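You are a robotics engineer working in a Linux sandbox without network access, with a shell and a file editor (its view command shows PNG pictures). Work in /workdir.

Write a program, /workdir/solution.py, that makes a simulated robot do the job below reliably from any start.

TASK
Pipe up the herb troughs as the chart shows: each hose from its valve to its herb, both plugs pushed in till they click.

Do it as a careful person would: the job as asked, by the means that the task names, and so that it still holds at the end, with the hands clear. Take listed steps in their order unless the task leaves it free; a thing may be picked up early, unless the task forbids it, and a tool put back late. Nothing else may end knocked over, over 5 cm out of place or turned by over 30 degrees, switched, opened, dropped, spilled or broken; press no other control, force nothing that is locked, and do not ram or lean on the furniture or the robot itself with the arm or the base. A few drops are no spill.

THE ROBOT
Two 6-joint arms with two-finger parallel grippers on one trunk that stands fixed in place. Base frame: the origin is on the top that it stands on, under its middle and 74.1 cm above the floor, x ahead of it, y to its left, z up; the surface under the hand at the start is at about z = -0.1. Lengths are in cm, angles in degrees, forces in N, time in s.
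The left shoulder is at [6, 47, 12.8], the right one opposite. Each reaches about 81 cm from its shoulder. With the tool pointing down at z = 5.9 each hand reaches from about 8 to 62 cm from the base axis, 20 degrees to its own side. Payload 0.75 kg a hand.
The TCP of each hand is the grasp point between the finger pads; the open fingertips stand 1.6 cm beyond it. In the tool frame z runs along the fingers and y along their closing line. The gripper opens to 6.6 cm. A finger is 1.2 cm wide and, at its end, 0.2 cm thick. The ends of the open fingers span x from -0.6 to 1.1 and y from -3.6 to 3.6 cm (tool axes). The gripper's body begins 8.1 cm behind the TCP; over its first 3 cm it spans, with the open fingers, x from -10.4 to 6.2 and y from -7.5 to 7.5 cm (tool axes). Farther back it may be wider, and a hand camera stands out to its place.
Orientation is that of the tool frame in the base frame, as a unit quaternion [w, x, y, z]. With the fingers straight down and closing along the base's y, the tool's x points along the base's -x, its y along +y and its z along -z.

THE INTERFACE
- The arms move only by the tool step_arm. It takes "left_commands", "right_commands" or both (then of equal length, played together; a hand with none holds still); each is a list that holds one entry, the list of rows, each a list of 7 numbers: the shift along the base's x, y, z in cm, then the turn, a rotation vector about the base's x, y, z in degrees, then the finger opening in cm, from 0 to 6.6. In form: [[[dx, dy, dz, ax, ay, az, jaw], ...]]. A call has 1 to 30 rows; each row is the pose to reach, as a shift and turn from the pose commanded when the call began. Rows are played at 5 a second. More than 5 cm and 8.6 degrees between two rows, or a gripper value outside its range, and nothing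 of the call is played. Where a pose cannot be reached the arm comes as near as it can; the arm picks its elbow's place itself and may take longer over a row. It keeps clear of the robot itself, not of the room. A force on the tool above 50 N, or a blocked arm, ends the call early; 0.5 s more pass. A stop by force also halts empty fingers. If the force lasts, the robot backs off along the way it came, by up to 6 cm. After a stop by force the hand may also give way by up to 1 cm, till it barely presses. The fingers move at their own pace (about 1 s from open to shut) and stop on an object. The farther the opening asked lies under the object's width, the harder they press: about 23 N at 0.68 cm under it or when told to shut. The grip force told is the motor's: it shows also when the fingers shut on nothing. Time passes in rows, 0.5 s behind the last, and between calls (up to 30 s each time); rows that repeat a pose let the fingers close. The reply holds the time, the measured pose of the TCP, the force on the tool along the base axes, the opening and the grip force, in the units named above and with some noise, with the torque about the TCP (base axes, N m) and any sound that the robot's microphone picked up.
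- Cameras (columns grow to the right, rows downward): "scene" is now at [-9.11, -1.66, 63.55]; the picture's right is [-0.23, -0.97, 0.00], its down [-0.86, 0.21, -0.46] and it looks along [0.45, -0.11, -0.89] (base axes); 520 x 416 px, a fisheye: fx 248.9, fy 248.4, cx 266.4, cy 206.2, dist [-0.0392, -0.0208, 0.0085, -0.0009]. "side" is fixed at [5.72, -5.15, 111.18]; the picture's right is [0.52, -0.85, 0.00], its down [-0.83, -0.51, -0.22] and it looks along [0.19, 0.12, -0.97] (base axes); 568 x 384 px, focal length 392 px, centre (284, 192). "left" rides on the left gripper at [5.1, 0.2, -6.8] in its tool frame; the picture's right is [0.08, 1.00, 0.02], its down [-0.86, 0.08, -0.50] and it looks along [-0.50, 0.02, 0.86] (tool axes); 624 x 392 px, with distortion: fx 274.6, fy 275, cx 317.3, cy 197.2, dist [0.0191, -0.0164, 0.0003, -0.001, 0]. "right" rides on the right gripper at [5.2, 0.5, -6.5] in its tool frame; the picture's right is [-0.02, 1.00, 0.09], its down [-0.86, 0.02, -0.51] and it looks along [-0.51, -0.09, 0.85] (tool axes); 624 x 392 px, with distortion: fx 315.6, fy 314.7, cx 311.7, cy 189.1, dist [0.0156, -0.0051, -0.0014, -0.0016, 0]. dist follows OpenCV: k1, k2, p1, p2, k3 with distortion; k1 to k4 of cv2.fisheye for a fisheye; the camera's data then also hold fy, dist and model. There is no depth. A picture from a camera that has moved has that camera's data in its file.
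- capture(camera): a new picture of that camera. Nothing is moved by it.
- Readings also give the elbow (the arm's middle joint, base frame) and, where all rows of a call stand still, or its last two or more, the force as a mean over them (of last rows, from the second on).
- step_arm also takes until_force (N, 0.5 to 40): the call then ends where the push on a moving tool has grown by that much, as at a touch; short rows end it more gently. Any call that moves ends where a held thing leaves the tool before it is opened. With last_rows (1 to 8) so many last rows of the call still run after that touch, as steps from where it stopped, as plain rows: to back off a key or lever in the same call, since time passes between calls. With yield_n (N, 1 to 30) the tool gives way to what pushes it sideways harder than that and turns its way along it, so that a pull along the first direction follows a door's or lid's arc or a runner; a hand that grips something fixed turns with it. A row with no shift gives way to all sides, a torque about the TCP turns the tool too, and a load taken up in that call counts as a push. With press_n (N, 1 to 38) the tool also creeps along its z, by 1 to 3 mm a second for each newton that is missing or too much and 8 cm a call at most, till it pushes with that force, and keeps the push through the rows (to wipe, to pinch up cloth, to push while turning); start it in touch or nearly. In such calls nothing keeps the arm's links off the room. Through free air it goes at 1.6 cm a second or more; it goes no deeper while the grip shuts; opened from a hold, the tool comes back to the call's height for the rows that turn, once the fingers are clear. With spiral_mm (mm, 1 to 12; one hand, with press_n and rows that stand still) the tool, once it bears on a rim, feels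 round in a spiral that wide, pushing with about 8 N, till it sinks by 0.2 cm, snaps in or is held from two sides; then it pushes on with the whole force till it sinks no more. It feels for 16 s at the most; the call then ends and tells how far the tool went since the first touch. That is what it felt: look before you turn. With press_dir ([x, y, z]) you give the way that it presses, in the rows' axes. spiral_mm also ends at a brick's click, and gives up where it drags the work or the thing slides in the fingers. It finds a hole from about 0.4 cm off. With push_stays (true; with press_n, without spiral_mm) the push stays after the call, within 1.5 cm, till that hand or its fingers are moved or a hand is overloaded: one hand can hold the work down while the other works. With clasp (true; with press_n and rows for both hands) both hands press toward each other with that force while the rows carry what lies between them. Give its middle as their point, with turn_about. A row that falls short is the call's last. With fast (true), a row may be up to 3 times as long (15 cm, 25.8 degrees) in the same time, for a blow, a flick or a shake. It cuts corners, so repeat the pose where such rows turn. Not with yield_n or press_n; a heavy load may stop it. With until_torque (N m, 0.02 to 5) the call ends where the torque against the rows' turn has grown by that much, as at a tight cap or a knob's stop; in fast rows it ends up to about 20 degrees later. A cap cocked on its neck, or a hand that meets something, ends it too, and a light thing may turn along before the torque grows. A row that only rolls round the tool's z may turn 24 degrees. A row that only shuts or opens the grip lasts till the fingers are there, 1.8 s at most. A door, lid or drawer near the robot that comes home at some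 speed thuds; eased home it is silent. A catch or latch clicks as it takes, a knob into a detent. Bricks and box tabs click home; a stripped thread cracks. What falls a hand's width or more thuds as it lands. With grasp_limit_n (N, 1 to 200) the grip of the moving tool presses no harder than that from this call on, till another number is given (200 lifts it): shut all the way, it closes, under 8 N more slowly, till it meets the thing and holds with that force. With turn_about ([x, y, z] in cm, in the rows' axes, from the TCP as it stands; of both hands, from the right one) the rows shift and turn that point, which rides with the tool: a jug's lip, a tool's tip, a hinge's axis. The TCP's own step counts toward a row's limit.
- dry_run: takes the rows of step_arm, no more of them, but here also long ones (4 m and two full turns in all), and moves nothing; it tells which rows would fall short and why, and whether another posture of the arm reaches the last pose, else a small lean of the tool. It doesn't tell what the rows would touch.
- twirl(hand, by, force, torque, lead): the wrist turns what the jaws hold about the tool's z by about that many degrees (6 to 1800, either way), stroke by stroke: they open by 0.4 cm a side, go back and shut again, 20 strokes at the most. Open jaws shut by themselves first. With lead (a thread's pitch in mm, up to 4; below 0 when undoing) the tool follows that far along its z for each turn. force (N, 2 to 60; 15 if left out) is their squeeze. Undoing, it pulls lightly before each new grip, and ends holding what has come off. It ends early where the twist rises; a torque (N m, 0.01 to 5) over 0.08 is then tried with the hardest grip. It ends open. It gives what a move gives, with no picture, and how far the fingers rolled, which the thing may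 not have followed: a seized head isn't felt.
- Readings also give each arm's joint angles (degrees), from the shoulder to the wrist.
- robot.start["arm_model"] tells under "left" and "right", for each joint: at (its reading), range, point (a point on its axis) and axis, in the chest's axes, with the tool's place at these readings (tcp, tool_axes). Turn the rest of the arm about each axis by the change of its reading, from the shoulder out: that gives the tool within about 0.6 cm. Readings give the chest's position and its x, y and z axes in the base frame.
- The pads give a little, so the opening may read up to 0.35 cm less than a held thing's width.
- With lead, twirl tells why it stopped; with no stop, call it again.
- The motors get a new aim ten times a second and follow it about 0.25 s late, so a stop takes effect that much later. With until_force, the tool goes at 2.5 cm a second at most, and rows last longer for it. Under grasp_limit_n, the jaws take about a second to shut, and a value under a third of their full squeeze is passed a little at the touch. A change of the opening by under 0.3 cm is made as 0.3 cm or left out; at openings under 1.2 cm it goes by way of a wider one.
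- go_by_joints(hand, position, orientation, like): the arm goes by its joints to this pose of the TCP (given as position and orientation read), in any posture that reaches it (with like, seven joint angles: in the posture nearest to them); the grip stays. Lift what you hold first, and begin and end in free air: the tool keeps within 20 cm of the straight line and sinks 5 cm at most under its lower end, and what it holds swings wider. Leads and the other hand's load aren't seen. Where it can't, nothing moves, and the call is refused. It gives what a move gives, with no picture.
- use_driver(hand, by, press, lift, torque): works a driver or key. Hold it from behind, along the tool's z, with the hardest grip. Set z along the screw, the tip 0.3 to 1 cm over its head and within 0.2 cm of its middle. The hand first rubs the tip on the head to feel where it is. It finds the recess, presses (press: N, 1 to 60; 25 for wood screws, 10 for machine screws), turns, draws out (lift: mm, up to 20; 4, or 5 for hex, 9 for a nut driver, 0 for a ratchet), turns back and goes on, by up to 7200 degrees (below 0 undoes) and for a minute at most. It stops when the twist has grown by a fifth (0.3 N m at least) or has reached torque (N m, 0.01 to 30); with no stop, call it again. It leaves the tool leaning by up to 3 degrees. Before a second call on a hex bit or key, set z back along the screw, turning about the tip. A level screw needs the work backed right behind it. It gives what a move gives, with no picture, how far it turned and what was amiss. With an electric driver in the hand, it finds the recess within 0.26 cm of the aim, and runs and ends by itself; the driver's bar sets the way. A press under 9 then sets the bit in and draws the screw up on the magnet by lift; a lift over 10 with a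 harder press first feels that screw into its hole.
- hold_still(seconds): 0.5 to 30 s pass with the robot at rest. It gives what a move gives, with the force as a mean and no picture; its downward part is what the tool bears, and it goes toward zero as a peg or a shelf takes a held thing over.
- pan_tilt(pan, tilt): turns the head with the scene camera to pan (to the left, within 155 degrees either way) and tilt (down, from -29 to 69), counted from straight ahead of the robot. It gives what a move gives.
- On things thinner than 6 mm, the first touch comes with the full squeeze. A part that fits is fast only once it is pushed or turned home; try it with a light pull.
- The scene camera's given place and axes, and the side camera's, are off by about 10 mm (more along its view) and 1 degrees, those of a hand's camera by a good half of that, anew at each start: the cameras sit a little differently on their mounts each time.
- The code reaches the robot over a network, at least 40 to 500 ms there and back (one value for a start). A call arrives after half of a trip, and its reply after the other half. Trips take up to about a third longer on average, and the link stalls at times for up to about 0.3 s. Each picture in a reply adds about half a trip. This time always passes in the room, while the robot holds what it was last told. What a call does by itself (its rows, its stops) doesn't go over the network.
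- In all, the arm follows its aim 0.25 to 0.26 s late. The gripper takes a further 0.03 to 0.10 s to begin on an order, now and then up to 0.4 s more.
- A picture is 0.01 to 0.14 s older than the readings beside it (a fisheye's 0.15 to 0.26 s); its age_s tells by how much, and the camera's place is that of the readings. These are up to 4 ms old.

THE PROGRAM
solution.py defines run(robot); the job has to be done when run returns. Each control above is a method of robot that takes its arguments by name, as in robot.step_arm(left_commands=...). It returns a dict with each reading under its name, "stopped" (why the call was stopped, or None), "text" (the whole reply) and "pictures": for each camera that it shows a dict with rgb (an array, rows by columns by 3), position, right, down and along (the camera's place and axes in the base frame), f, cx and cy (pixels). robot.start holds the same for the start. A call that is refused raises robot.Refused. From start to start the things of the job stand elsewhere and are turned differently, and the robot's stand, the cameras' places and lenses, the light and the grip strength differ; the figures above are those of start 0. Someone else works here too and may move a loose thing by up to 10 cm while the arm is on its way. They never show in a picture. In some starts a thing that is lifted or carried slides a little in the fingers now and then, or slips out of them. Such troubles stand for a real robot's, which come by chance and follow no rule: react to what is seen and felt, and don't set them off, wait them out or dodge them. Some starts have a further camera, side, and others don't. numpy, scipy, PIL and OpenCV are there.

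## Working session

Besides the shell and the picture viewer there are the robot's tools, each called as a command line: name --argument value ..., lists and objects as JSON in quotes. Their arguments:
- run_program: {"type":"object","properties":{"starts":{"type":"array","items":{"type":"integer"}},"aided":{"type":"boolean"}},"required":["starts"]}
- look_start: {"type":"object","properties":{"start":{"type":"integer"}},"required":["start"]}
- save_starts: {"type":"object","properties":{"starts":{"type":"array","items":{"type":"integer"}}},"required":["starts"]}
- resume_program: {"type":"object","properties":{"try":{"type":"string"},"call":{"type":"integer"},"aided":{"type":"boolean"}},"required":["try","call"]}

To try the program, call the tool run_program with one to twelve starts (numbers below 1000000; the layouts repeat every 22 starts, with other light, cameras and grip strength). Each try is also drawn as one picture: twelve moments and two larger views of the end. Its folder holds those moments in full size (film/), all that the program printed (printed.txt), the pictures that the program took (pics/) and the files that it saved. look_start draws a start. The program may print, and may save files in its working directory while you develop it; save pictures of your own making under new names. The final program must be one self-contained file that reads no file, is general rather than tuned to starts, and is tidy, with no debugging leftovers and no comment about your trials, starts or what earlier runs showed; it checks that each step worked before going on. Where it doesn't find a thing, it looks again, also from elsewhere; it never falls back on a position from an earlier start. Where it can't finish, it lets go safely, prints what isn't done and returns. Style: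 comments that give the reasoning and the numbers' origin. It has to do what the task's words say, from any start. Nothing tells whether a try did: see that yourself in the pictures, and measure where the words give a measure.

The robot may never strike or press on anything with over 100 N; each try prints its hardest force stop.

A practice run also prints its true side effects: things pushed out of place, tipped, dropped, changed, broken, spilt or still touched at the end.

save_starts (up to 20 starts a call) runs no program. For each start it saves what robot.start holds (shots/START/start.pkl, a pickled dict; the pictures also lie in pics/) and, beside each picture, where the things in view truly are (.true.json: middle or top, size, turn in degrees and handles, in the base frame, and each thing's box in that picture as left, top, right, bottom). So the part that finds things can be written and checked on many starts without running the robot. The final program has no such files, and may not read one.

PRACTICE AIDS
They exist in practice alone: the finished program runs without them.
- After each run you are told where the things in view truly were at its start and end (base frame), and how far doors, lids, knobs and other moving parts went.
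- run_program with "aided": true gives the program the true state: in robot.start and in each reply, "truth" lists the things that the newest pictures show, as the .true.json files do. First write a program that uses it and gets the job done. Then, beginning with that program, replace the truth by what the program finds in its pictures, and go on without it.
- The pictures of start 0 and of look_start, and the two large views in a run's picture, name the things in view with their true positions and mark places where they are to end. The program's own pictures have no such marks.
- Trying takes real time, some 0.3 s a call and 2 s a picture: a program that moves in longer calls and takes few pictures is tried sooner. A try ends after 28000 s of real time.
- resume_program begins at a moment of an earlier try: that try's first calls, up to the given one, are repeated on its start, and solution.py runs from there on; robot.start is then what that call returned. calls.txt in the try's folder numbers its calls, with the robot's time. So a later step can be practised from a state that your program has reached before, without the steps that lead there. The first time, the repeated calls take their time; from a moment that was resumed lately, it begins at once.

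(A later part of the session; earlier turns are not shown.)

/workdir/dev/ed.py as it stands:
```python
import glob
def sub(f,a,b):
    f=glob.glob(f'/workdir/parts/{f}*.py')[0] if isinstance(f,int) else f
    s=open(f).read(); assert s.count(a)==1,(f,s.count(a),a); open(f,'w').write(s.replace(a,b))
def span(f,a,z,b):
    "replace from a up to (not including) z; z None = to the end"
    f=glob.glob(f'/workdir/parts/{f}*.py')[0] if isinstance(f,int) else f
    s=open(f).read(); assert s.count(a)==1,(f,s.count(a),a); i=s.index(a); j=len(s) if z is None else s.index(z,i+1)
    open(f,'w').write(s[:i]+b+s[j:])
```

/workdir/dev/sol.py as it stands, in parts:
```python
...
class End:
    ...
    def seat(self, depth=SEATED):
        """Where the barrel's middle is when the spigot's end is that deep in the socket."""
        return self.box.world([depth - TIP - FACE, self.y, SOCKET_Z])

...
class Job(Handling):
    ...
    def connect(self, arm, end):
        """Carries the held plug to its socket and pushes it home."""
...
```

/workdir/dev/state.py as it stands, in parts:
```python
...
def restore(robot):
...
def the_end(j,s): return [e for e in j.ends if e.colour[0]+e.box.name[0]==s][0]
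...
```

```bash
cd /workdir; sed -n 580,1018p parts/60_job.py
```

```text
# ---------------------------------------------------------------------------
class Job(Handling):
    PATIENCE = 8        # setbacks after which a plug is given up
    TIME_LIMIT = 4200   # seconds: about three times as long as ten plugs take
    STRAYED = 3.2       # a box is put back from here on, well before the 5 cm that it may be off
    SIGHT_ERROR = 0.08 * UP     # a spigot in its socket is measured that much above it

    def sight_socket(self, arm, end, slip=0.4, shove=0.02):
        """Measures plug and box in one picture; the box may have been shoved by so
        many cm. Returns whether it was made out, and where the spigot's end is."""
        view = arm.look()
        self.check_grip(view, slip)
        seen = end.box.follow(view, shove * Box.SWAY, 0.5 * Box.SWAY, met=0.55)
        return seen, self.tip(end)

    def tip(self, end):
        """The spigot's end from the socket's mouth: in, left, up."""
        return (self.plug.world([TIP, 0, 0]) - end.seat(TIP)) @ turn([0, 0, end.box.yaw]) - self.SIGHT_ERROR

    def tip_pose(self, end, tip, roll):
        """The hand's pose that brings the spigot's end there, pointing into the socket.
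        Once in, the plug takes its slope from the socket, give or take a degree;
        levelling it against that would only turn it in the fingers, more each time."""
        pitch = np.clip(pitch_of(self.plug.way), -1, 1.5) if tip[0] > 0.3 else 0.0
        place = end.seat(0) + turn([0, 0, end.box.yaw]) @ (tip + self.SIGHT_ERROR) - TIP * np.radians(pitch) * UP
        return self.plug_pose(place, end.box.yaw, roll, pitch)

    def line_up(self, arm, end, approach, seen):
        """Brings the spigot to the socket's mouth. The plug hides the socket for the
        last 1.5 cm; there the rest of the box's face guides it. Joints that
        keep their way are the most exact, so every correction also goes forward."""
        first = [approach.standoff + 0.5, *(depth for depth in (-2.3, -1.3, -0.7) if depth > approach.standoff + 0.5)]
        for depths in [first, (-0.4,)] + 2 * [(-1.7, -1.1, -0.7), (-0.4,)]:
            for depth in depths:
                arm.move(*self.tip_pose(end, end.aim(depth), approach.roll), pace=0.4)
                seen_before, (seen, tip) = seen, self.sight_socket(arm, end)
                if depth < -1.2 and not (seen or seen_before):
                    raise Setback("the socket is not where it was")
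            if norm((tip - end.aim(0))[1:]) < 0.14:     # the mouth is a funnel that catches from about 2 mm
                break
        if not self.grip_is_sound():
            raise Setback("the plug has slid in the fingers")
        arm.move(*self.tip_pose(end, end.aim(-0.05), approach.roll), pace=0.4, push=GENTLY)

    def twist(self, arm, box, pose, most, push, down=0.0):
        """Rolls the hand about the plug's axis and back to the pose, to either side by
        as much of most degrees as there is room for, and pushes along the axis and down (N).
        The strokes ease in and out, to shake the box less."""
        def rolled(angle):
            return pose[0] - lever + turn(angle * axis) @ lever, turn(angle * axis) @ pose[1]

        def is_free(angle):
            track = arm.chain.follow(arm.q, [pose, rolled(angle / 2), rolled(angle)])
            return (arm.chain.allows(track, 6) and arm.chain.stretch(track[-1]) < 60.2
                    and abs(track[-1] - track[0]).max() < 45        # a nearly straight wrist would have to spin
                    and (abs(angle) < 7 or self.planner.clearance(arm, track[-1:])[1] > 0
                         and min(self.planner.without(box).clearance(arm, track[-1:], MARGIN / 2)) > 0))

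        lever, axis, via = arm.pose()[0] - self.plug.place, heading(yaw_of(self.plug.way)), []
        angles = [next(filter(is_free, way * np.arange(abs(most), 0, -4)), 0) for way in np.sign([most, -most])]
        angles *= 1 + int(np.ptp(angles) < 25)
        for first, last in zip([0, *angles], [*angles, 0]):
            phases = np.linspace(0, np.pi, 3 + int(abs(last - first) / 3.7))[1:]
            via += map(rolled, first + (last - first) * (1 - np.cos(phases)) / 2)
        arm.move(*pose, via=via[:-1], pace=0.95, push=push * axis - down * UP)

    def draw_box(self, arm, end, roll):
        """Slides the box to where it should be by the held plug, which sticks in its
        socket even half way in, as long as it is not twisted."""
        box, strays = end.box, [np.inf] * 3
        while 0.5 < box.stray < strays[-3] - 0.3:       # as long as three steps still gain something
            strays.append(box.stray)
            tip, seat, step = self.tip(end), end.seat(), box.way_back * 0.7 / max(box.stray, 0.7)
            with box.supposed(step):
                pose, way = self.tip_pose(end, tip, roll), unit(end.seat() - seat)
                is_free = self.planner.rate(arm, [pose], 0) < np.inf
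            if tip[0] < 0.15 or not is_free:
                return
            arm.move(*pose, pace=0.3, push=2 * way)
            # The box has come as far as the plug.
            self.belief.x[box.pose] += step
            self.belief.x[box.pose[:2]] += (turn([0, 0, box.yaw]) @ (self.tip(end) - tip))[:2]
            self.sight_socket(arm, end, slip=1.0, shove=0.15)

    def press_home(self, arm, end, roll):
        """Twists the plug to and fro under a light push until it clicks; tells whether it did.

        A straight push takes about 15 N. A box may give way at half of that, and
        once it has slid it goes on sliding at 3 N; the other hand cannot reach the
        troughs to hold them. Twisted, the plug creeps in at 2 to 5 N. So the push
        grows only while the plug sticks. A box that slides is held down on the table
        through the plug, and is drawn back if it has gone far all the same.
        """
        box, push, hold, deepest, blind = end.box, 2.0, 0.0, -1.0, 0
        hand, seat, tilt, stray = arm.pose()[0], end.seat(), self.plug.tilt, box.stray
        for step in range(60):
            seen, tip = self.sight_socket(arm, end, slip=1.0, shove=0.04 + 0.5 * norm(arm.pose()[0] - hand))
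            # The deeper the plug, the more of the box the fingers hide, and the vaguer the measure.
            inside, off_axis = tip[0] > 0.1, norm(tip[1:]) > 0.4 + 0.4 * max(tip[0], 0)
            if tip[0] > 0.3 and not off_axis and box.stray > (1.5 if arm.heard_click else stray + 2.5):
                self.draw_box(arm, end, roll)
                tip, seat = self.tip(end), end.seat()
            hand, blind = arm.pose()[0], 0 if seen else blind + 1
            shoved = box.stray > stray + (2.5 if inside else 1.5)
            missed = off_axis or not inside and push > (5.5 if tip[0] > -0.1 else 3.5)
            at_stop = tip[0] > SEATED + 0.8 or push > (7 if tip[0] > SEATED - 0.1 else 12)
            if arm.heard_click or missed or shoved or at_stop or blind > 2:
                break
            # The spigot bears the more, the deeper it is; beyond 3.5 N the plug tips in the fingers and jams.
            bearable = np.clip(10 * tip[0], 0, 3.5)
            if (end.seat() - seat) @ heading(box.yaw) > 0.22:
                push = push if hold < bearable else max(push - 1, 2.0)
                hold, seat = hold + 1.5, end.seat()
            elif tip[0] < deepest + 0.03:
                push += 0.5 if push < 4 else 0.3
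            deepest = max(deepest, tip[0])
            # A plug that tips in the fingers shows that the arm is pulling it up, or bears down too much.
            down = np.clip(min(hold, bearable) + 0.4 * (self.plug.tilt - tilt), -min(bearable, 2), bearable)
            # Once the socket holds the spigot's end, the hand lines up with that, or it would wedge it.
            # The first twists are small, to let it find the mouth.
            aim = tip + [0.05, 0, 0] if inside else end.aim(0.1)
            swing = (22 if inside or step > 1 else 8) * (-1) ** step
            self.twist(arm, box, self.tip_pose(end, aim, roll), swing, push, down)
        return arm.heard_click

    def draw_out(self, arm, end):
        """Twists the plug out again, since a plain pull would drag the box along.
        Returns how deep it still is."""
        p = arm.pose()[0]
        for _ in range(12):
            depth = self.sight_socket(arm, end, slip=1.0, shove=0.1 + 0.5 * norm(arm.pose()[0] - p))[1][0]
            (p, rot), axis = arm.pose(), heading(end.box.yaw)
            if depth < 0.1:
                arm.move(p - max(depth + 1.5, 0.5) * axis, rot, pace=0.3, push=GENTLY)
                break
            self.twist(arm, end.box, (p - 0.05 * axis, rot), 22, -2.5)
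        return depth

    def work_in(self, arm, end, roll):
        """Works the lined-up plug in. Tells whether it is in the socket now, clicked or stuck."""
        arm.heard_click, end.filled = end.clicked, False    # for planning, its own plug is no obstacle
        end.box.note_home()
        try:
            # Should a click go unheard, the plug is deep and withstands a pull.
            depth = SEATED if self.press_home(arm, end, roll) else self.draw_out(arm, end)
            end.clicked = depth > SEATED - 0.2
        except Setback as setback:      # leave it, rather than drag the box about by it
            print(f"{end}: {setback}")
            depth, end.clicked = self.tip(end)[0], arm.heard_click
        end.filled = end.clicked or depth > 0.1
        return end.filled

    def leave(self, arm, end, approach):
        """Lets go of a plug in its socket, and backs off without catching its hose."""
        self.let_go(arm)
        (p, rot), axis = arm.pose(), heading(end.box.yaw)
        arm.move(p + approach.standoff * axis + approach.lift * UP, rot,
                 via=[backed(p, rot, 0.6 * approach.lift)], pace=0.4, push=GENTLY)
        if not end.clicked:
            raise Setback("the plug is stuck short of the click")

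    def held_approach(self, arm, end):
        """The way to the socket for the plug as it now sits in the fingers."""
        approach = self.approach(arm, end, self.plug.tilt)
        if approach.strain == np.inf:
            self.approaches = {}
            raise Setback("the socket cannot be reached with this grip")
        return approach

    def connect(self, arm, end):
        """Carries the held plug to its socket and pushes it home."""
        tilt, approach = self.plug.tilt, self.held_approach(arm, end)
        goal = self.plug_pose(end.seat(approach.standoff) + approach.lift * UP, end.box.yaw, approach.roll)
        if not self.carry(arm, end, goal):
            raise Setback("there is no free way to the socket")
        seen, _ = self.sight_socket(arm, end, slip=1.5, shove=0.1)
        for _ in range(3):
            if not self.grip_is_sound() or abs(self.plug.tilt - tilt) > 12:
                raise Setback("the plug has slid in the fingers")
            self.line_up(arm, end, approach, seen)
            if self.work_in(arm, end, approach.roll):
                return self.leave(arm, end, approach)
            end.misses += 1
            approach = self.held_approach(arm, end)
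        raise Setback("the plug does not go in")

    def reseat(self, end):
        """Takes a new grip on a plug in its socket, which has not clicked or whose box has strayed."""
        if self.measure_depth(end) is None:
            end.filled = end.clicked
            raise Setback("the plug is not to be seen in its socket")
        grips = self.grips_for(end)
        if not grips:
            raise Setback("the socket cannot be reached")
        _, arm, tilt = grips[0]
        approach = self.approach(arm, end, tilt)
        self.grip(arm, tilt, roll=approach.roll)
        if not self.work_in(arm, end, approach.roll):
            raise Setback("the plug has to be put in anew")
        self.leave(arm, end, approach)

    def block_pose(self, side, tilt, change=(0, 0, 0)):
        """The hand's pose on one end of the valve block, above the sockets; unlike a trough, its
        green part fits between the fingers. Wrist and jaws give, so it lags their turn by 11 degrees."""
        with self.block.supposed(change):
            rot = attitude(self.block.yaw - 90 * side + np.clip(change[2], -11, 11), tilt)
            return self.block.world([-FACE / 2, 7.5 * side, 6.5]) - FINGER_END * rot[:, 2], rot

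    def block_grip(self, change):
        """(arm, side, tilt) of a grip by which the valve block's pose can be changed so, or None."""
        def strain(arm, side, tilt):
            poses = [backed(*self.block_pose(side, tilt, share * change), by) for share in (0, 1) for by in (8, 0)]
            return self.planner.without(self.block).rate(arm, poses, MARGIN / 2) + abs(tilt - 25) / 20

        grips = itertools.product(self.arms, SIGNS, range(-5, 56, 10))
        return next((option[1:] for option in cheapest((strain(*grip), *grip) for grip in grips)), None)

    def make_room(self, ends):
        """Should one of these sockets be cramped, chooses the least shift of
        the valve block that opens the way to all. Tells whether it chose one."""
        def serves(aside, strain):
            change = block.way_back - block.aside + aside
            with block.supposed(change):
                opens = (self.planner.without(block).gaps(block.world(rim)).min() > MARGIN
                         and all(self.least_strain(end) < strain for end in ends))
            return opens and self.block_grip(change)

        block, ends = self.block, sorted(ends, key=self.least_strain, reverse=True)
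        # At a strain of 10 the hand all but grazes a box. A shift that fell short is made good sooner.
        cramped = 7.5 if block.aside.any() else 10
        if self.least_strain(ends[0]) > cramped and block.setbacks < self.PATIENCE / 2:
            block.note_home()
            rim = cuboid(4.8 * SIGNS, (block.half_length + 0.7) * np.linspace(-1, 1, 15), [1])
            asides = sorted(cuboid([0, 3.5, -3.5], [0, 3.5, -3.5], [0, 17, -17, 34, -34]),
                            key=lambda aside: norm(aside / Box.SWAY))
            for strain, aside in itertools.product((4.5, 6, cramped), asides):
                if serves(aside, strain):
                    block.aside = aside
                    return True
        return False

    def shift(self, block, arm, *grip):
        """Slides the valve block to where it should be, and measures it there."""
        self.planner.go(self.use(arm), backed(*self.block_pose(*grip), 8))
        arm.set_jaw(JAW_OPEN)
        try:
            for by in (6, 3):
                learn(arm.look(), block, met=0.6)
                arm.settle(*backed(*self.block_pose(*grip), by))
            arm.move(*self.block_pose(*grip), pace=0.3, push=GENTLY)
            arm.set_jaw(FACE - 1)
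            if abs(arm.opening - FACE) > 0.5:
                raise Setback("the fingers did not get round it")
            goal = self.block_pose(*grip, block.way_back)
            arm.move(*goal, pace=0.25, push=GENTLY)
            lag = (goal[0] - arm.pose()[0]) * [1, 1, 0]
            arm.move(goal[0] + min(norm(lag), 1.5) * unit(lag), goal[1], pace=0.25, push=GENTLY)
            self.belief.reset(block.pose, block.home + block.aside, Box.SWAY)
        finally:
            self.let_go(arm, JAW_OPEN)
            arm.move(*backed(*arm.pose(), 8), push=GENTLY)
            arm.set_jaw(JAW)
        self.look_over()
        self.survey(arm, block)

    def place_block(self, ends):
        """Shifts the valve block if that opens the way to these sockets, or
        back when it has strayed or none is left. Tells whether it tried."""
        block = self.block
        block.aside = block.aside * bool(ends)
        misplaced = ends and self.make_room(ends) or block.stray > self.STRAYED
        grip = misplaced and block.setbacks < self.PATIENCE and self.block_grip(block.way_back)
        if grip:
            block.setbacks += 0.7
            self.attempt(self.shift, block, *grip)
            block.aside = block.aside - block.way_back      # there it is to stay for now
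        return bool(grip)

    def handle(self):
        """The connection by whose plug a box that has strayed can best be drawn back, if any."""
        options = []
        for box in self.boxes:
            ends = [end for end in self.ends if end.box is box and end.clicked and end.setbacks < self.PATIENCE]
            if box.stray > self.STRAYED:
                before = [(self.least_strain(end), end.seat()) for end in ends]
                with box.supposed(box.way_back):
                    options += [(strain + self.least_strain(end) + end.setbacks - norm(end.seat() - seat), end)
                                for end, (strain, seat) in zip(ends, before) if strain < self.BARRED]
        return next((option[1] for option in cheapest(options)), None)

    def fetch(self, end, place, arm):
        """Brings the plug that was sighted at place to its socket, or else to where it can be taken better."""
        view = place is not None and self.inspect(arm, end.colour, place) or self.search(end)
        self.planner.tether = self.twin(end).seat(-5) if self.twin(end).filled else None
        crowding, run_up, draw_back, crossed = self.way_in(view)
        place, yaw = self.plug.place, yaw_of(self.plug.way)
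        # Rolled about the plug the hand reaches up to 6 cm farther, but one finger meets the table early.
        rolls = (0, 10, -10, 18, -18) if end.setbacks else (0,)
        roll = next((roll for roll in rolls if self.plan(end, place, yaw, roll)), 0)
        direct = self.plan(end, place, yaw, roll)
        grip = direct or self.any_grip(end, place, yaw)
        # A hose right across the fingers' place is a crowding of about 1. One that
        # merely crosses the plug mostly slides off, so that gets a try.
        hemmed_in = crowding > 0.1 or end.setbacks >= 1 and (crossed or run_up > 1)
        end.pulled = (grip is None or hemmed_in and not end.pulled) and self.pull_clear(view.arm, end)
        if end.pulled or not direct:
            end.setbacks += 0.4     # so that this cannot go on for ever
        if end.pulled:
            return
        if grip is None:
            raise Setback("the plug cannot be taken as it lies")
        self.grip(*grip, run_up, roll, crowded=crowding > 0.1)
        self.lift(grip[0], draw_back)
        if direct:
            end.tried.append(grip)
            self.connect(grip[0], end)
        else:
            self.lay_down(grip[0], end)

    def candidates(self):
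        """(cost, end, place, yaw) for the loose plugs in the scene picture, the most promising first."""
        sighted, allowed = [], self.open_ground(self.scene)
        for colour in COLOURS:
            ends = sorted((e for e in self.ends if e.colour == colour and not e.filled), key=lambda e: e.seat()[1])
            plugs = find_plugs(self.scene, colour, allowed, len(ends))
            # The right plug goes to the right socket, so that the hose gets no loop.
            plugs.sort(key=lambda plug: plug[0][1])
            if len(plugs) == 1:
                ends.sort(key=lambda e: norm(e.seat() - plugs[0][0]))
            sighted += [(end, *plug, ends) for end, plug in zip(ends, plugs)]
        options = []
        for end, place, yaw, ends in sighted:
            # Short carries disturb least.
            effort = np.mean([norm(e.seat() - at) + 30 * self.clutter(at, way)
                              for e, at, way, _ in sighted if e in ends])
            # Before its sockets a hose hangs in the air, where it bars the way to other plugs.
            hanging = np.array([[e.seat(depth) for depth in range(0, -13, -2)] for e in ends])
            barred = sum((ramp(norm((hanging - at)[..., :2]), 5.5, 2.5) * [35, 35, 35, 25, 15, 8, 5]).max()
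                         for other, at, *_ in sighted if other not in ends)
            # While one plug is carried the other creeps towards the boxes and under
            # other hoses, so the one that has less room goes first.
            room = min(self.planner.gaps(place[None])[0], 12) - 25 * self.clutter(place, yaw) + 2 * end.box.is_trough
            # The other one ends up within some 25 cm of this one's socket, where its arm must still get at it.
            stranded = max(norm(end.seat(-10) - self.taker(self.twin(end)).shoulder) - 70, 0) * (len(ends) - 1)
            # If it lies ahead, it is pushed on by about as much again, and should stay 6 cm from the boxes.
            front = max((at for other, at, *_ in sighted if other in ends), key=lambda at: at[0])
            lead = front[0] - place[0]
            cornered = 4 * np.clip(lead + 6 - self.planner.gaps(front[None])[0], 0, lead)
            cost = effort + barred + room + stranded + cornered + 12 * end.setbacks - 30 * end.pulled
            options.append((cost, end, place, yaw))
        return cheapest(options)

    def next_step(self, ends):
        """(end, place, arm): best a plug that can go straight in, else any in sight, else one to search for."""
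        hindrances = [max(self.hindrance(end), 1.5) for end in ends]
        ends = [end for end, hindrance in zip(ends, hindrances) if hindrance == min(hindrances)]
        ends = [end for end in ends if end.setbacks < min(other.setbacks for other in ends) + 3]
        # A plug that is left lying gets under the later hoses. So a hose that is
        # begun gets finished, and none is begun that cannot be finished at once.
        ends = [end for end in ends if self.twin(end).filled] or [end for end in ends if self.twin(end) in ends] or ends
        options = [option[1:] for option in self.candidates() if option[1] in ends]
        for end, place, yaw in options:
            # From afar, a plug with another hose at its tip seems to point backwards.
            grip = self.plan(end, place, yaw + 180 * (abs(yaw) > 120))
            if grip:
                return end, place, grip[0]
        for end, place, _ in options:
            return end, place, self.nearer_arm(place)
        return min(ends, key=lambda end: end.setbacks), None, None

    def check_plugs(self):
        """Looks whether the plugs are still home: a tug on a hose may have drawn one."""
        for end in sorted((end for end in self.ends if end.clicked), key=lambda end: end.seat(-10)[1]):
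            depth = self.measure_depth(end)
            end.clicked = depth is not None and depth > SEATED - 0.3    # it is measured to about 1 mm

    def attempt(self, step, subject, *arguments):
        """Takes a step for a connection or a box, and frees the hand if it fails."""
        try:
            step(subject, *arguments)
        except Setback as setback:
            print(f"{subject}: {setback}")
            subject.setbacks += 1
            if self.plug.arm and subject.filled:
                self.let_go(self.plug.arm)
            elif self.plug.arm:
                self.lay_down(self.plug.arm, subject)

    def advance(self):
        """Takes the next step; tells whether there was one left."""
        self.look_over()
        ends = [end for end in self.ends if not end.clicked and end.setbacks < self.PATIENCE]
        if self.place_block(ends):
            return True
        handle, unlatched = self.handle(), [end for end in ends if end.filled]
        reachable = [end for end in ends if self.grips_for(end)]
        if unlatched:
            self.attempt(self.reseat, unlatched[0])
        elif handle:
            handle.setbacks += 3
            self.attempt(self.reseat, handle)
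        elif reachable:
            self.attempt(self.fetch, *self.next_step(reachable))
        elif ends:
            print(f"{ends[0]}: the socket cannot be reached")
            ends[0].setbacks = self.PATIENCE
        else:
            return False
        return True

    def work(self):
        """Connects plug after plug, until a last look finds nothing more to do."""
        for _ in range(50):     # five steps for each plug
            if max(arm.time for arm in self.arms) > self.TIME_LIMIT:
                return
            if not self.advance():
                self.check_plugs()
                if not self.advance():
                    return


def run(robot):
    job = Job(robot)
    for _ in range(3):
        try:
            if not job.ends:
                job.prepare()
            job.work()
            break
        except (Setback, robot.Refused) as setback:
            print(f"Interrupted: {setback}")
    for arm in job.arms:
        with contextlib.suppress(Setback, robot.Refused):
            if job.plug.arm is arm:
                job.let_go(arm)
            job.park(arm)
    missing = [str(end) for end in job.ends if not end.clicked] if job.ends else ["all plugs"]
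    missing += [f"putting the {box.name} back" for box in job.boxes if box.stray > 5]
    print("Not done: " + ", ".join(missing) if missing else "All hoses are connected.")
```

```bash
cd /workdir; cat dev/t_x.py; cat dev/x.sh dev/xo.sh; cat dev/cyc.py; cat parts/10_base.py
```

```text
def test(robot):
    j=restore(robot); e=the_end(j,'ol'); j.PATIENCE=1
    n=[0]; tw=Job.twist
    def t2(*a,**k):
        n[0]+=1
        if n[0]>22: raise KeyError
        return tw(*a,**k)
    Job.twist=t2
    j.connect(j.plug.arm,e)
#!/bin/bash
/workdir/dev/build.sh dev/aid.py dev/t_job.py dev/blob.py ${1:-dev/t_x.py}
#!/bin/bash
# shows the newest (resumed) run's output and renames its folder
d=$(ls -d /workdir/runs/* | tail -1); grep -h -v -E "${1:- fit | sight |moveerr}" $d/dbg.txt | cut -c1-220; [[ $d == *start* ]] && mv $d ${d/_start/_x}; true
"""cyc.py DIR from to: one line per twist cycle"""
import sys,re,glob
d=sorted(glob.glob(f'/workdir/runs/*{sys.argv[1]}'))[-1]; a,b=map(int,sys.argv[2:4]); out=[]
f=lambda s:' '.join(s.split()).replace('0.','.').replace('[ ','[').replace(' ]',']')
for l in open(d+'/dbg.txt'):
    w=l.split()
    if len(w)<3 or not w[0].isdigit() or not a<=int(w[0])<=b: continue
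    if 'held' in l: h=re.search(r'held \[(.*?)\]',l)[1].split(); pic=w[3]
    elif w[2]=='fit' and w[4]!='Plug': bx=w[-2].replace('0.','.')+('' if 'ok' in w else 'NO')
    elif w[2]=='sight': out.append(f"{w[0]} {pic} x{float(h[0]):.2f} t{-float(h[4]):.0f} {bx} "+f(re.search(r'\[(.*?)\]',l)[0]))
    elif w[2]=='twist': out[-1]+=f' {w[4]} {float(w[5]):.1f}'
    elif w[2] not in('fit','moveerr','CANDS'): out.append(' '.join(w)[:130])
print('\n'.join(out[::int(sys.argv[4]) if len(sys.argv)>4 else 1]))
"""Pipes up the herb troughs as the chart shows.

1. The head's camera finds the chart, the valve block and the troughs. The hands'
   cameras measure the boxes closely and read their labels, which are matched with the chart.
2. Hose by hose, each plug is picked up, carried to its socket, lined up by the
   hand's camera and twisted in under a light push until it is heard to click.
   A plug that lies awkwardly is first pulled clear, or laid down for the other hand.
3. A box that has slid is put back, and a last look measures how deep each plug sits.

The arms are soft and their readings a centimetre off, while a socket allows about
2 mm. So all fine work is steered by pictures that show plug and socket together.
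Lengths are in cm, angles in degrees, forces in N.
"""
import collections
import contextlib
import itertools

import cv2
import numpy as np
from scipy import ndimage
from scipy.optimize import linear_sum_assignment
from scipy.spatial.transform import Rotation

# ---------------------------------------------------------------------------
# Dimensions (cm), measured on rectified pictures of the parts. All parts share
# one size factor of a few percent, which is estimated while surveying.
# ---------------------------------------------------------------------------
BODY_R, BODY_HALF = 0.70, 1.28      # the plug's coloured barrel
SPIGOT_R, TIP = 0.25, 2.275         # TIP: barrel's middle to the spigot's end
SLEEVE_R, SLEEVE_END_R = 0.45, 0.33  # the black sleeve, as long as the spigot
HOSE_R = 0.25
SEATED = 0.9                        # how deep the spigot is when it clicks
SOCKET_Z, LABEL_Z = 4.6, 7.08       # above the table, on all three boxes
HOLE_R, DISC_R = 0.29, 1.015        # a socket's hole; the black disc round it on a trough
LABEL_HALF = (2.78, 0.73)
FACE = 4.62                         # a box's middle to its front face

UP = np.array([0.0, 0.0, 1.0])
SIGNS = np.array([-1.0, 1.0])
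TOOL_DOWN = np.diag([-1.0, 1.0, -1.0])
FINGER_END = 1.6                    # fingertips beyond the TCP
JAW_OPEN, JAW = 6.6, 2.4            # JAW: 5 mm beside the barrel; wider jaws scoop up hoses
GENTLY = np.zeros(3)                # the push of a move that may touch something
COLOURS = ("red", "yellow", "blue", "white", "orange")
CAMERA_ERROR = np.array([0.8, 0.8, 1.3, 1.0, 1.0, 1.0])    # cm and degrees, as the robot's data say


class Setback(Exception):
    """A step did not work; the caller makes the hand safe and tries anew."""


def turn(vector):
    """Rotation matrix of a rotation vector in degrees."""
    return cv2.Rodrigues(np.radians(np.asarray(vector, float)))[0]


def turn_of(matrix):
    return np.degrees(Rotation.from_matrix(matrix).as_rotvec())


def square_up(matrix):
    """The rotation nearest to a matrix of rounded axes."""
    u, _, vt = np.linalg.svd(matrix)
    return u @ vt


def norm(v):
    return np.linalg.norm(v, axis=-1)


def unit(v):
    return v / (norm(v)[..., None] + 1e-12)


def ramp(value, low, high):
    return np.clip((value - low) / (high - low), 0, 1)


def cheapest(options):
    """Sorts tuples that begin with a cost, and leaves out the impossible ones."""
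    return sorted((option for option in options if option[0] < np.inf), key=lambda option: option[0])


def wrap(angle):
    return (angle + 180.0) % 360.0 - 180.0


def heading(yaw, pitch=0.0):
    yaw, pitch = np.radians(yaw), np.radians(pitch)
    return np.array([np.cos(yaw) * np.cos(pitch), np.sin(yaw) * np.cos(pitch), np.sin(pitch)])


def yaw_of(v):
    return np.degrees(np.arctan2(v[1], v[0]))


def pitch_of(v):
    return np.degrees(np.arctan2(v[2], norm(v[:2])))


def attitude(yaw, tilt):
    """Tool axes with the fingers closing across yaw and pointing forward by tilt."""
    return turn([0, 0, yaw]) @ turn([0, -tilt, 0]) @ TOOL_DOWN


def between(poses, cm, degrees):
    """Poses after the first, on straight lines through the others, at most that far apart."""
    steps = []
    for (p0, r0), (p1, r1) in zip(poses, poses[1:]):
        shift, spin = np.subtract(p1, p0), turn_of(r1 @ r0.T)
        n = max(1, int(np.ceil(max(norm(shift) / cm, norm(spin) / degrees))))
        steps += [(p0 + shift * k / n, turn(spin * k / n) @ r0) for k in range(1, n + 1)]
    return steps
```

```bash
cd /workdir; diff dev/parts_059/60_job.py parts/60_job.py; python3 dev/cyc.py 062_start191 90 330 | head -120
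```

```text
582a583
>     TIME_LIMIT = 4200   # seconds: about three times as long as ten plugs take
695,696c696,697
<             # A plug that tips forward in the fingers shows that the arm is pulling it up.
<             down = min(max(hold, 0.4 * (self.plug.tilt - tilt)), bearable)
---
>             # A plug that tips in the fingers shows that the arm is pulling it up, or bears down too much.
>             down = np.clip(min(hold, bearable) + 0.4 * (self.plug.tilt - tilt), -min(bearable, 2), bearable)
991a993,994
>             if max(arm.time for arm in self.arms) > self.TIME_LIMIT:
>                 return
90 171 shut 1.25
90 171 gripped 1.25 [ 0.24 0. 1.12 0. -35.56]
93 174 CONNECT the yellow plug at the valve block 3.81 [ 0. 0. -4. 3.]
96 p32 x0.13 t36 .99/96 [-3.95 .03 2.79]
98 p33 x0.13 t35 1.00/55 [-3.76 .2 -.03]
100 p34 x0.12 t35 .99/76 [-2.35 .02 .]
102 p35 x0.12 t35 1.00/75 [-1.35 .02 -.05]
104 p36 x0.13 t35 .99/74 [-.67 .01 -.11]
105 186 work_in roll 0
106 p37 x0.13 t35 1.00/68 [-.11 .04 -.14] d0.0 2.0
109 p38 x0.14 t34 1.00/74 [.1 -. -.01] d-0.2 2.0
112 p39 x0.14 t34 1.00/71 [.16 .01 -.02] d1.3 2.0
115 p40 x0.16 t32 1.00/72 [.21 -. -.04] d0.5 2.0
118 p41 x0.16 t31 1.00/70 [.27 -.01 -.03] d1.1 2.0
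121 p42 x0.17 t30 1.00/75 [.35 -.01 -.03] d1.2 2.0
124 p43 x0.17 t29 1.00/74 [.4 -.01 -.02] d0.8 2.0
127 p44 x0.17 t28 .97/73 [.44 -.02 -.01] d1.0 2.0
130 p45 x0.17 t27 .92/72 [.47 -.01 -.01] d0.6 2.5
133 p46 x0.18 t27 .92/71 [.48 -.01 -.01] d0.3 2.0
136 p47 x0.18 t26 .97/73 [.48 -.01 -.01] d0.0 2.5
139 p48 x0.18 t26 .96/72 [.5 -.01 -.01] d-0.2 2.0
142 p49 x0.18 t25 .96/72 [.51 -.01 -.02] d-0.3 2.5
145 p50 x0.18 t25 .96/73 [.52 -. -.01] d-0.3 2.0
148 p51 x0.17 t25 .99/73 [.54 -.01 -.01] d-0.4 2.5
151 p52 x0.17 t25 .96/75 [.55 -.01 -.01] d-0.4 2.0
154 p53 x0.18 t25 .97/72 [.55 -.01 -.02]
154 315 CHECK draw_box the yellow plug at the valve block [-1.98 -0.32 8.47]
156 p54 x0.18 t25 .96/74 [.54 -.01 -.02]
158 p55 x0.17 t25 .96/73 [.53 -.01 -.02]
160 p56 x0.17 t25 .97/75 [.53 -.01 -.02]
162 p57 x0.17 t25 .96/73 [.53 -.01 -.01]
164 p58 x0.18 t25 .96/73 [.53 -.01 -.02]
164 324 CHECK drawn [-0.12 0.12 1.65] d-0.4 2.5
167 p59 x0.18 t25 .99/73 [.53 -.01 -.01] d-0.4 2.0
170 p60 x0.17 t25 .96/72 [.53 -.01 -.02] d-0.4 2.5
173 p61 x0.17 t25 .97/75 [.53 -.01 -.02] d-0.4 2.0
176 p62 x0.17 t25 .99/74 [.54 -.01 -.02] d-0.4 2.0
179 p63 x0.17 t25 .99/76 [.53 -.01 -.02] d-0.3 2.0
182 p64 x0.17 t25 .99/75 [.53 -.01 -.02] d-0.4 2.5
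185 p65 x0.17 t25 .99/75 [.53 -.01 -.01] d-0.4 2.0
188 p66 x0.17 t25 .97/75 [.53 -.01 -.01] d-0.4 2.5
191 p67 x0.17 t25 .96/74 [.54 -.01 -.02] d-0.4 2.0
194 p68 x0.17 t25 .97/73 [.55 -.01 -.02]
194 404 CHECK draw_box the yellow plug at the valve block [-1.92 -0.18 9.79]
196 p69 x0.17 t25 .96/75 [.55 -.01 -.01]
198 p70 x0.17 t25 .97/76 [.54 -.01 -.01]
200 p71 x0.17 t25 .96/74 [.54 -. -.01]
202 p72 x0.17 t25 .96/74 [.53 -. -.01]
204 p73 x0.17 t25 .96/72 [.54 .01 -.01]
206 p74 x0.17 t25 .97/73 [.54 .01 -.01]
206 414 CHECK drawn [-0.13 0.13 2.3 ] d-0.4 2.5
209 p75 x0.17 t25 .96/73 [.54 -.01 -.01] d-0.4 3.0
212 p76 x0.16 t25 .97/72 [.54 -.01 -.01] d-0.4 2.0
215 p77 x0.16 t25 .99/76 [.54 -.01 -.01] d-0.4 2.0
218 p78 x0.17 t25 .97/75 [.53 -.01 -.02] d-0.4 2.5
221 p79 x0.17 t25 .99/73 [.54 -.01 -.01] d-0.4 2.0
224 p80 x0.16 t25 .97/75 [.56 -.02 -.01] d-0.5 2.5
227 p81 x0.16 t25 .99/76 [.55 -.01 -.01] d-0.5 2.0
230 p82 x0.16 t25 .97/75 [.57 -.01 -.01] d-0.5 2.5
233 p83 x0.16 t25 .99/77 [.55 -. -.01]
233 486 CHECK draw_box the yellow plug at the valve block [-1.89 0.07 9.64]
235 p84 x0.16 t25 .96/75 [.55 -.01 -.01]
237 p85 x0.16 t25 .97/74 [.55 -. -.02]
239 p86 x0.16 t25 .99/76 [.54 -. -.01]
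241 p87 x0.16 t25 .96/73 [.54 -. -.01]
243 p88 x0.16 t25 .96/76 [.54 . -.02]
245 p89 x0.16 t25 .96/72 [.54 . -.01]
245 496 CHECK drawn [0.01 0.2 2.05] d-0.5 3.0
248 p90 x0.16 t25 .97/75 [.55 -.01 -.01] d-0.5 2.0
251 p91 x0.16 t25 .96/75 [.54 -.01 -.01] d-0.5 2.0
254 p92 x0.16 t25 .97/76 [.55 -.01 -.02] d-0.5 2.5
257 p93 x0.15 t25 .99/75 [.54 -. -.01] d-0.5 2.0
260 p94 x0.15 t25 .97/76 [.55 -.01 -.02] d-0.5 2.5
263 p95 x0.15 t25 .99/75 [.54 -.01 -.02] d-0.5 2.0
266 p96 x0.15 t25 .96/76 [.55 -.01 -.03] d-0.5 2.5
269 p97 x0.15 t25 .99/76 [.54 -. -.01] d-0.5 2.0
272 p98 x0.16 t25 .97/74 [.54 -.01 -.02]
272 568 CHECK draw_box the yellow plug at the valve block [-1.89 0.38 9.37]
274 p99 x0.15 t25 .97/72 [.53 -.01 -.02]
276 p100 x0.15 t25 .97/77 [.52 -.01 -.01]
278 p101 x0.15 t25 .99/76 [.54 -. -.02]
280 p102 x0.15 t25 .96/77 [.53 -.01 -.01]
282 p103 x0.15 t25 .99/74 [.53 -.01 -.01]
282 577 CHECK drawn [-0.22 0.02 1.63] d-0.5 2.5
285 p104 x0.15 t25 .97/77 [.53 -. -.02] d-0.5 2.0
288 p105 x0.15 t25 .96/75 [.53 -.01 -.03] d-0.5 2.5
291 p106 x0.15 t25 .96/76 [.54 -.01 -.02] d-0.5 2.0
294 p107 x0.15 t25 .99/74 [.54 -.01 -.02] d-0.5 2.5
297 p108 x0.15 t25 .97/78 [.55 -.01 -.02] d-0.5 2.0
300 p109 x0.14 t25 .99/77 [.56 -. -.02] d-0.5 2.5
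303 p110 x0.15 t25 .99/76 [.54 -. -.01] d-0.5 2.0
306 p111 x0.14 t25 .96/75 [.56 -.02 -.03] d-0.5 2.5
309 p112 x0.14 t25 .96/76 [.56 -.01 -.02] d-0.5 2.0
312 p113 x0.14 t25 .97/76 [.57 -.01 -.02] d-0.5 2.5
315 p114 x0.14 t25 .97/77 [.58 -.01 -.02]
315 665 CHECK draw_box the yellow plug at the valve block [-2.02 0.14 9.28]
317 p115 x0.14 t25 .99/76 [.58 -.01 -.02]
319 p116 x0.13 t25 .97/77 [.57 -.01 -.02]
321 p117 x0.13 t25 .99/78 [.57 -.01 -.02]
323 p118 x0.13 t24 .99/76 [.57 -.01 -.02]
323 672 CHECK drawn [-0.34 0.04 1.81] d-0.6 3.0
326 p119 x0.13 t25 .97/76 [.58 -.01 -.02] d-0.5 2.0
329 p120 x0.13 t24 .96/79 [.59 -.01 -.02] d-0.6 2.5
```

```bash
cd /workdir; python3 - <<'E'
import sys; sys.path.insert(0,'/workdir/dev')
from ed import *
sub(60,"""                hold, seat = hold + 1.5, end.seat()
""","""                hold, seat, tilt = hold + 1.5, end.seat(), min(tilt, self.plug.tilt)
""")
E
cat > dev/t_x.py <<'E'
def test(robot):
    j=restore(robot); e=the_end(j,'yv'); j.PATIENCE=1
    n=[0]; tw=Job.twist
    def t2(*a,**k):
        n[0]+=1
        if n[0]>30: raise KeyError
        return tw(*a,**k)
    Job.twist=t2
    j.connect(j.plug.arm,e)
E
python3 dev/state.py 062_start191 93; dev/x.sh
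```

```text
ok ('yellow', 'left')
```

resume_program --try "062_start191" --call 93

```text
start 191: the program ran to its end; ended at 437 s after 113 calls; force stops 0; side effects: drip yellow hose a is still touched; picture: runs/063_start191/film.png
truly, at the start (base frame, cm): drip hose with red plugs middle [12.6, 23.4, 0.3]; red hose plug middle [20.6, 34.6, 0.5], turned -55.0 degrees; red hose plug middle [24.5, 24.2, 0.6], turned -56.0 degrees; drip hose with blue plugs middle [23.2, 23.7, 0.2]; blue hose plug middle [34.3, 30.1, 0.5], turned -84.0 degrees; blue hose plug middle [35.4, 19.8, 0.5], turned -84.0 degrees; drip hose with yellow plugs middle [23.7, 11.6, 0.2]; yellow hose plug middle [36.6, 12.1, 0.5], turned -113.0 degrees; yellow hose plug middle [33.3, 4.8, 0.5], turned -96.0 degrees; drip hose with white plugs middle [21.5, -14.1, 0.2]; white hose plug middle [31.1, -5.0, 0.5], turned -68.0 degrees; white hose plug middle [33.6, -14.3, 0.5], turned -65.0 degrees; drip hose with orange plugs middle [26.8, -36.7, 0.2]; orange hose plug middle [33.7, -29.4, 0.5], turned -69.0 degrees; orange hose plug middle [37.5, -29.4, 0.5], turned -40.0 degrees; short herb trough middle [48.3, 29.3, 6.0], turned -41.0 degrees
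truly, at the end (base frame, cm): drip hose with red plugs middle [12.6, 23.4, 0.3]; red hose plug middle [20.6, 34.6, 0.5], turned -55.0 degrees; red hose plug middle [24.5, 24.2, 0.6], turned -56.0 degrees; drip hose with blue plugs middle [23.2, 23.7, 0.2]; blue hose plug middle [34.3, 30.1, 0.5], turned -84.0 degrees; blue hose plug middle [35.4, 19.8, 0.5], turned -84.0 degrees; drip hose with yellow plugs middle [30.9, 3.4, 1.1]; yellow hose plug middle [43.1, 8.8, 4.1], turned -81.0 degrees; yellow hose plug middle [41.8, 0.7, 0.5], turned -76.0 degrees; drip hose with white plugs middle [21.5, -14.1, 0.2]; white hose plug middle [31.1, -5.0, 0.5], turned -68.0 degrees; white hose plug middle [33.6, -14.3, 0.5], turned -65.0 degrees; drip hose with orange plugs middle [26.8, -36.7, 0.2]; orange hose plug middle [33.7, -29.4, 0.5], turned -69.0 degrees; orange hose plug middle [37.5, -29.4, 0.5], turned -40.0 degrees; valve block middle [49.7, 6.1, 4.4], turned -81.0 degrees
```

```bash
cd /workdir; python3 dev/cyc.py 063_start191 0 330 | head -70; mv runs/063_start191 runs/063_x191
```

```text
0 0 CONNECT the yellow plug at the valve block 3.81 [ 0. 0. -4. 3.]
3 p1 x0.13 t36 .99/98 [-3.89 .04 2.79]
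5 p2 x0.13 t35 1.00/56 [-3.77 .23 -.05]
7 p3 x0.13 t35 .99/78 [-2.43 .05 .03]
9 p4 x0.13 t35 1.00/81 [-1.39 .01 -.16]
11 p5 x0.13 t35 .99/80 [-.77 .06 -.]
12 186 work_in roll 0
13 p6 x0.13 t35 1.00/75 [-.09 -. .] d0.0 2.0
16 p7 x0.13 t35 .99/74 [.09 .01 -.01] d0.9 2.0
19 p8 x0.14 t35 1.00/71 [.12 .03 -.05] d1.2 2.0
22 p9 x0.16 t33 1.00/71 [.14 -.01 -.05] d1.4 2.0
25 p10 x0.17 t31 1.00/68 [.16 -. -.05] d0.7 2.5
28 p11 x0.17 t30 1.00/75 [.21 -.01 -.03] d2.1 2.0
31 p12 x0.18 t28 .94/71 [.32 -.01 -.02] d2.5 2.0
34 p13 x0.18 t27 .95/73 [.37 -.02 -.01] d2.1 2.0
37 p14 x0.19 t25 .93/67 [.38 -.02 -.01] d1.3 2.5
40 p15 x0.19 t23 .96/69 [.41 -.02 -.01] d3.5 2.0
43 p16 x0.20 t20 .97/63 [.42 -.01 -.] d2.3 2.5
46 p17 x0.20 t19 .97/68 [.44 -.02 -.01] d3.5 2.0
49 p18 x0.20 t18 .98/66 [.47 -.01 -.01] d3.1 2.5
52 p19 x0.20 t18 .99/68 [.49 -.03 -.] d2.9 3.0
55 p20 x0.20 t17 .99/71 [.53 -.01 -.01] d3.5 2.0
58 p21 x0.19 t16 .97/69 [.55 -.02 -.02] d3.3 2.5
61 p22 x0.19 t16 .98/66 [.59 -. -.02] d3.0 2.5
64 p23 x0.19 t15 .99/70 [.6 -.02 -.02] d3.5 2.0
67 p24 x0.19 t15 .99/67 [.61 -.01 -.02] d3.3 2.5
70 p25 x0.19 t14 .98/65 [.61 -.01 -.02] d3.5 2.0
73 p26 x0.19 t13 .98/66 [.61 -. -.02] d3.1 2.5
76 p27 x0.19 t13 .97/66 [.6 -.01 -.02] d3.5 2.0
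79 p28 x0.20 t12 .98/64 [.6 -.01 -.02]
79 364 CHECK draw_box the yellow plug at the valve block [-2.28 0.09 7.1 ]
81 p29 x0.20 t11 .97/66 [.58 -.01 -.01]
83 p30 x0.20 t11 .97/63 [.58 -. -.01]
85 p31 x0.20 t11 .97/64 [.57 -.01 -.01]
87 p32 x0.20 t11 .96/67 [.57 -.01 -.01]
89 p33 x0.20 t11 .97/66 [.56 -.01 -.01]
89 373 CHECK drawn [-0.08 -0.04 0.35] d3.0 2.5
92 p34 x0.20 t11 .97/62 [.58 -.02 -.01] d3.0 3.0
95 p35 x0.20 t11 .97/65 [.6 -.01 -.01] d3.5 2.0
98 p36 x0.19 t10 .95/66 [.6 -.02 -.01] d3.1 2.5
101 p37 x0.19 t9 .98/62 [.61 -.01 -.02] d3.5 2.0
104 p38 x0.18 t9 .97/63 [.61 -.02 -.02] d3.2 2.5
107 p39 x0.18 t8 .97/63 [.63 -.01 -.03] d2.9 3.0
110 p40 x0.17 t7 .98/66 [.62 -.02 -.02] d3.5 2.0
113 p41 x0.17 t7 .97/60 [.62 -.01 -.02]
113 437 Traceback (most recent call last):
113 437 END cpu 9.24 pics 41
```

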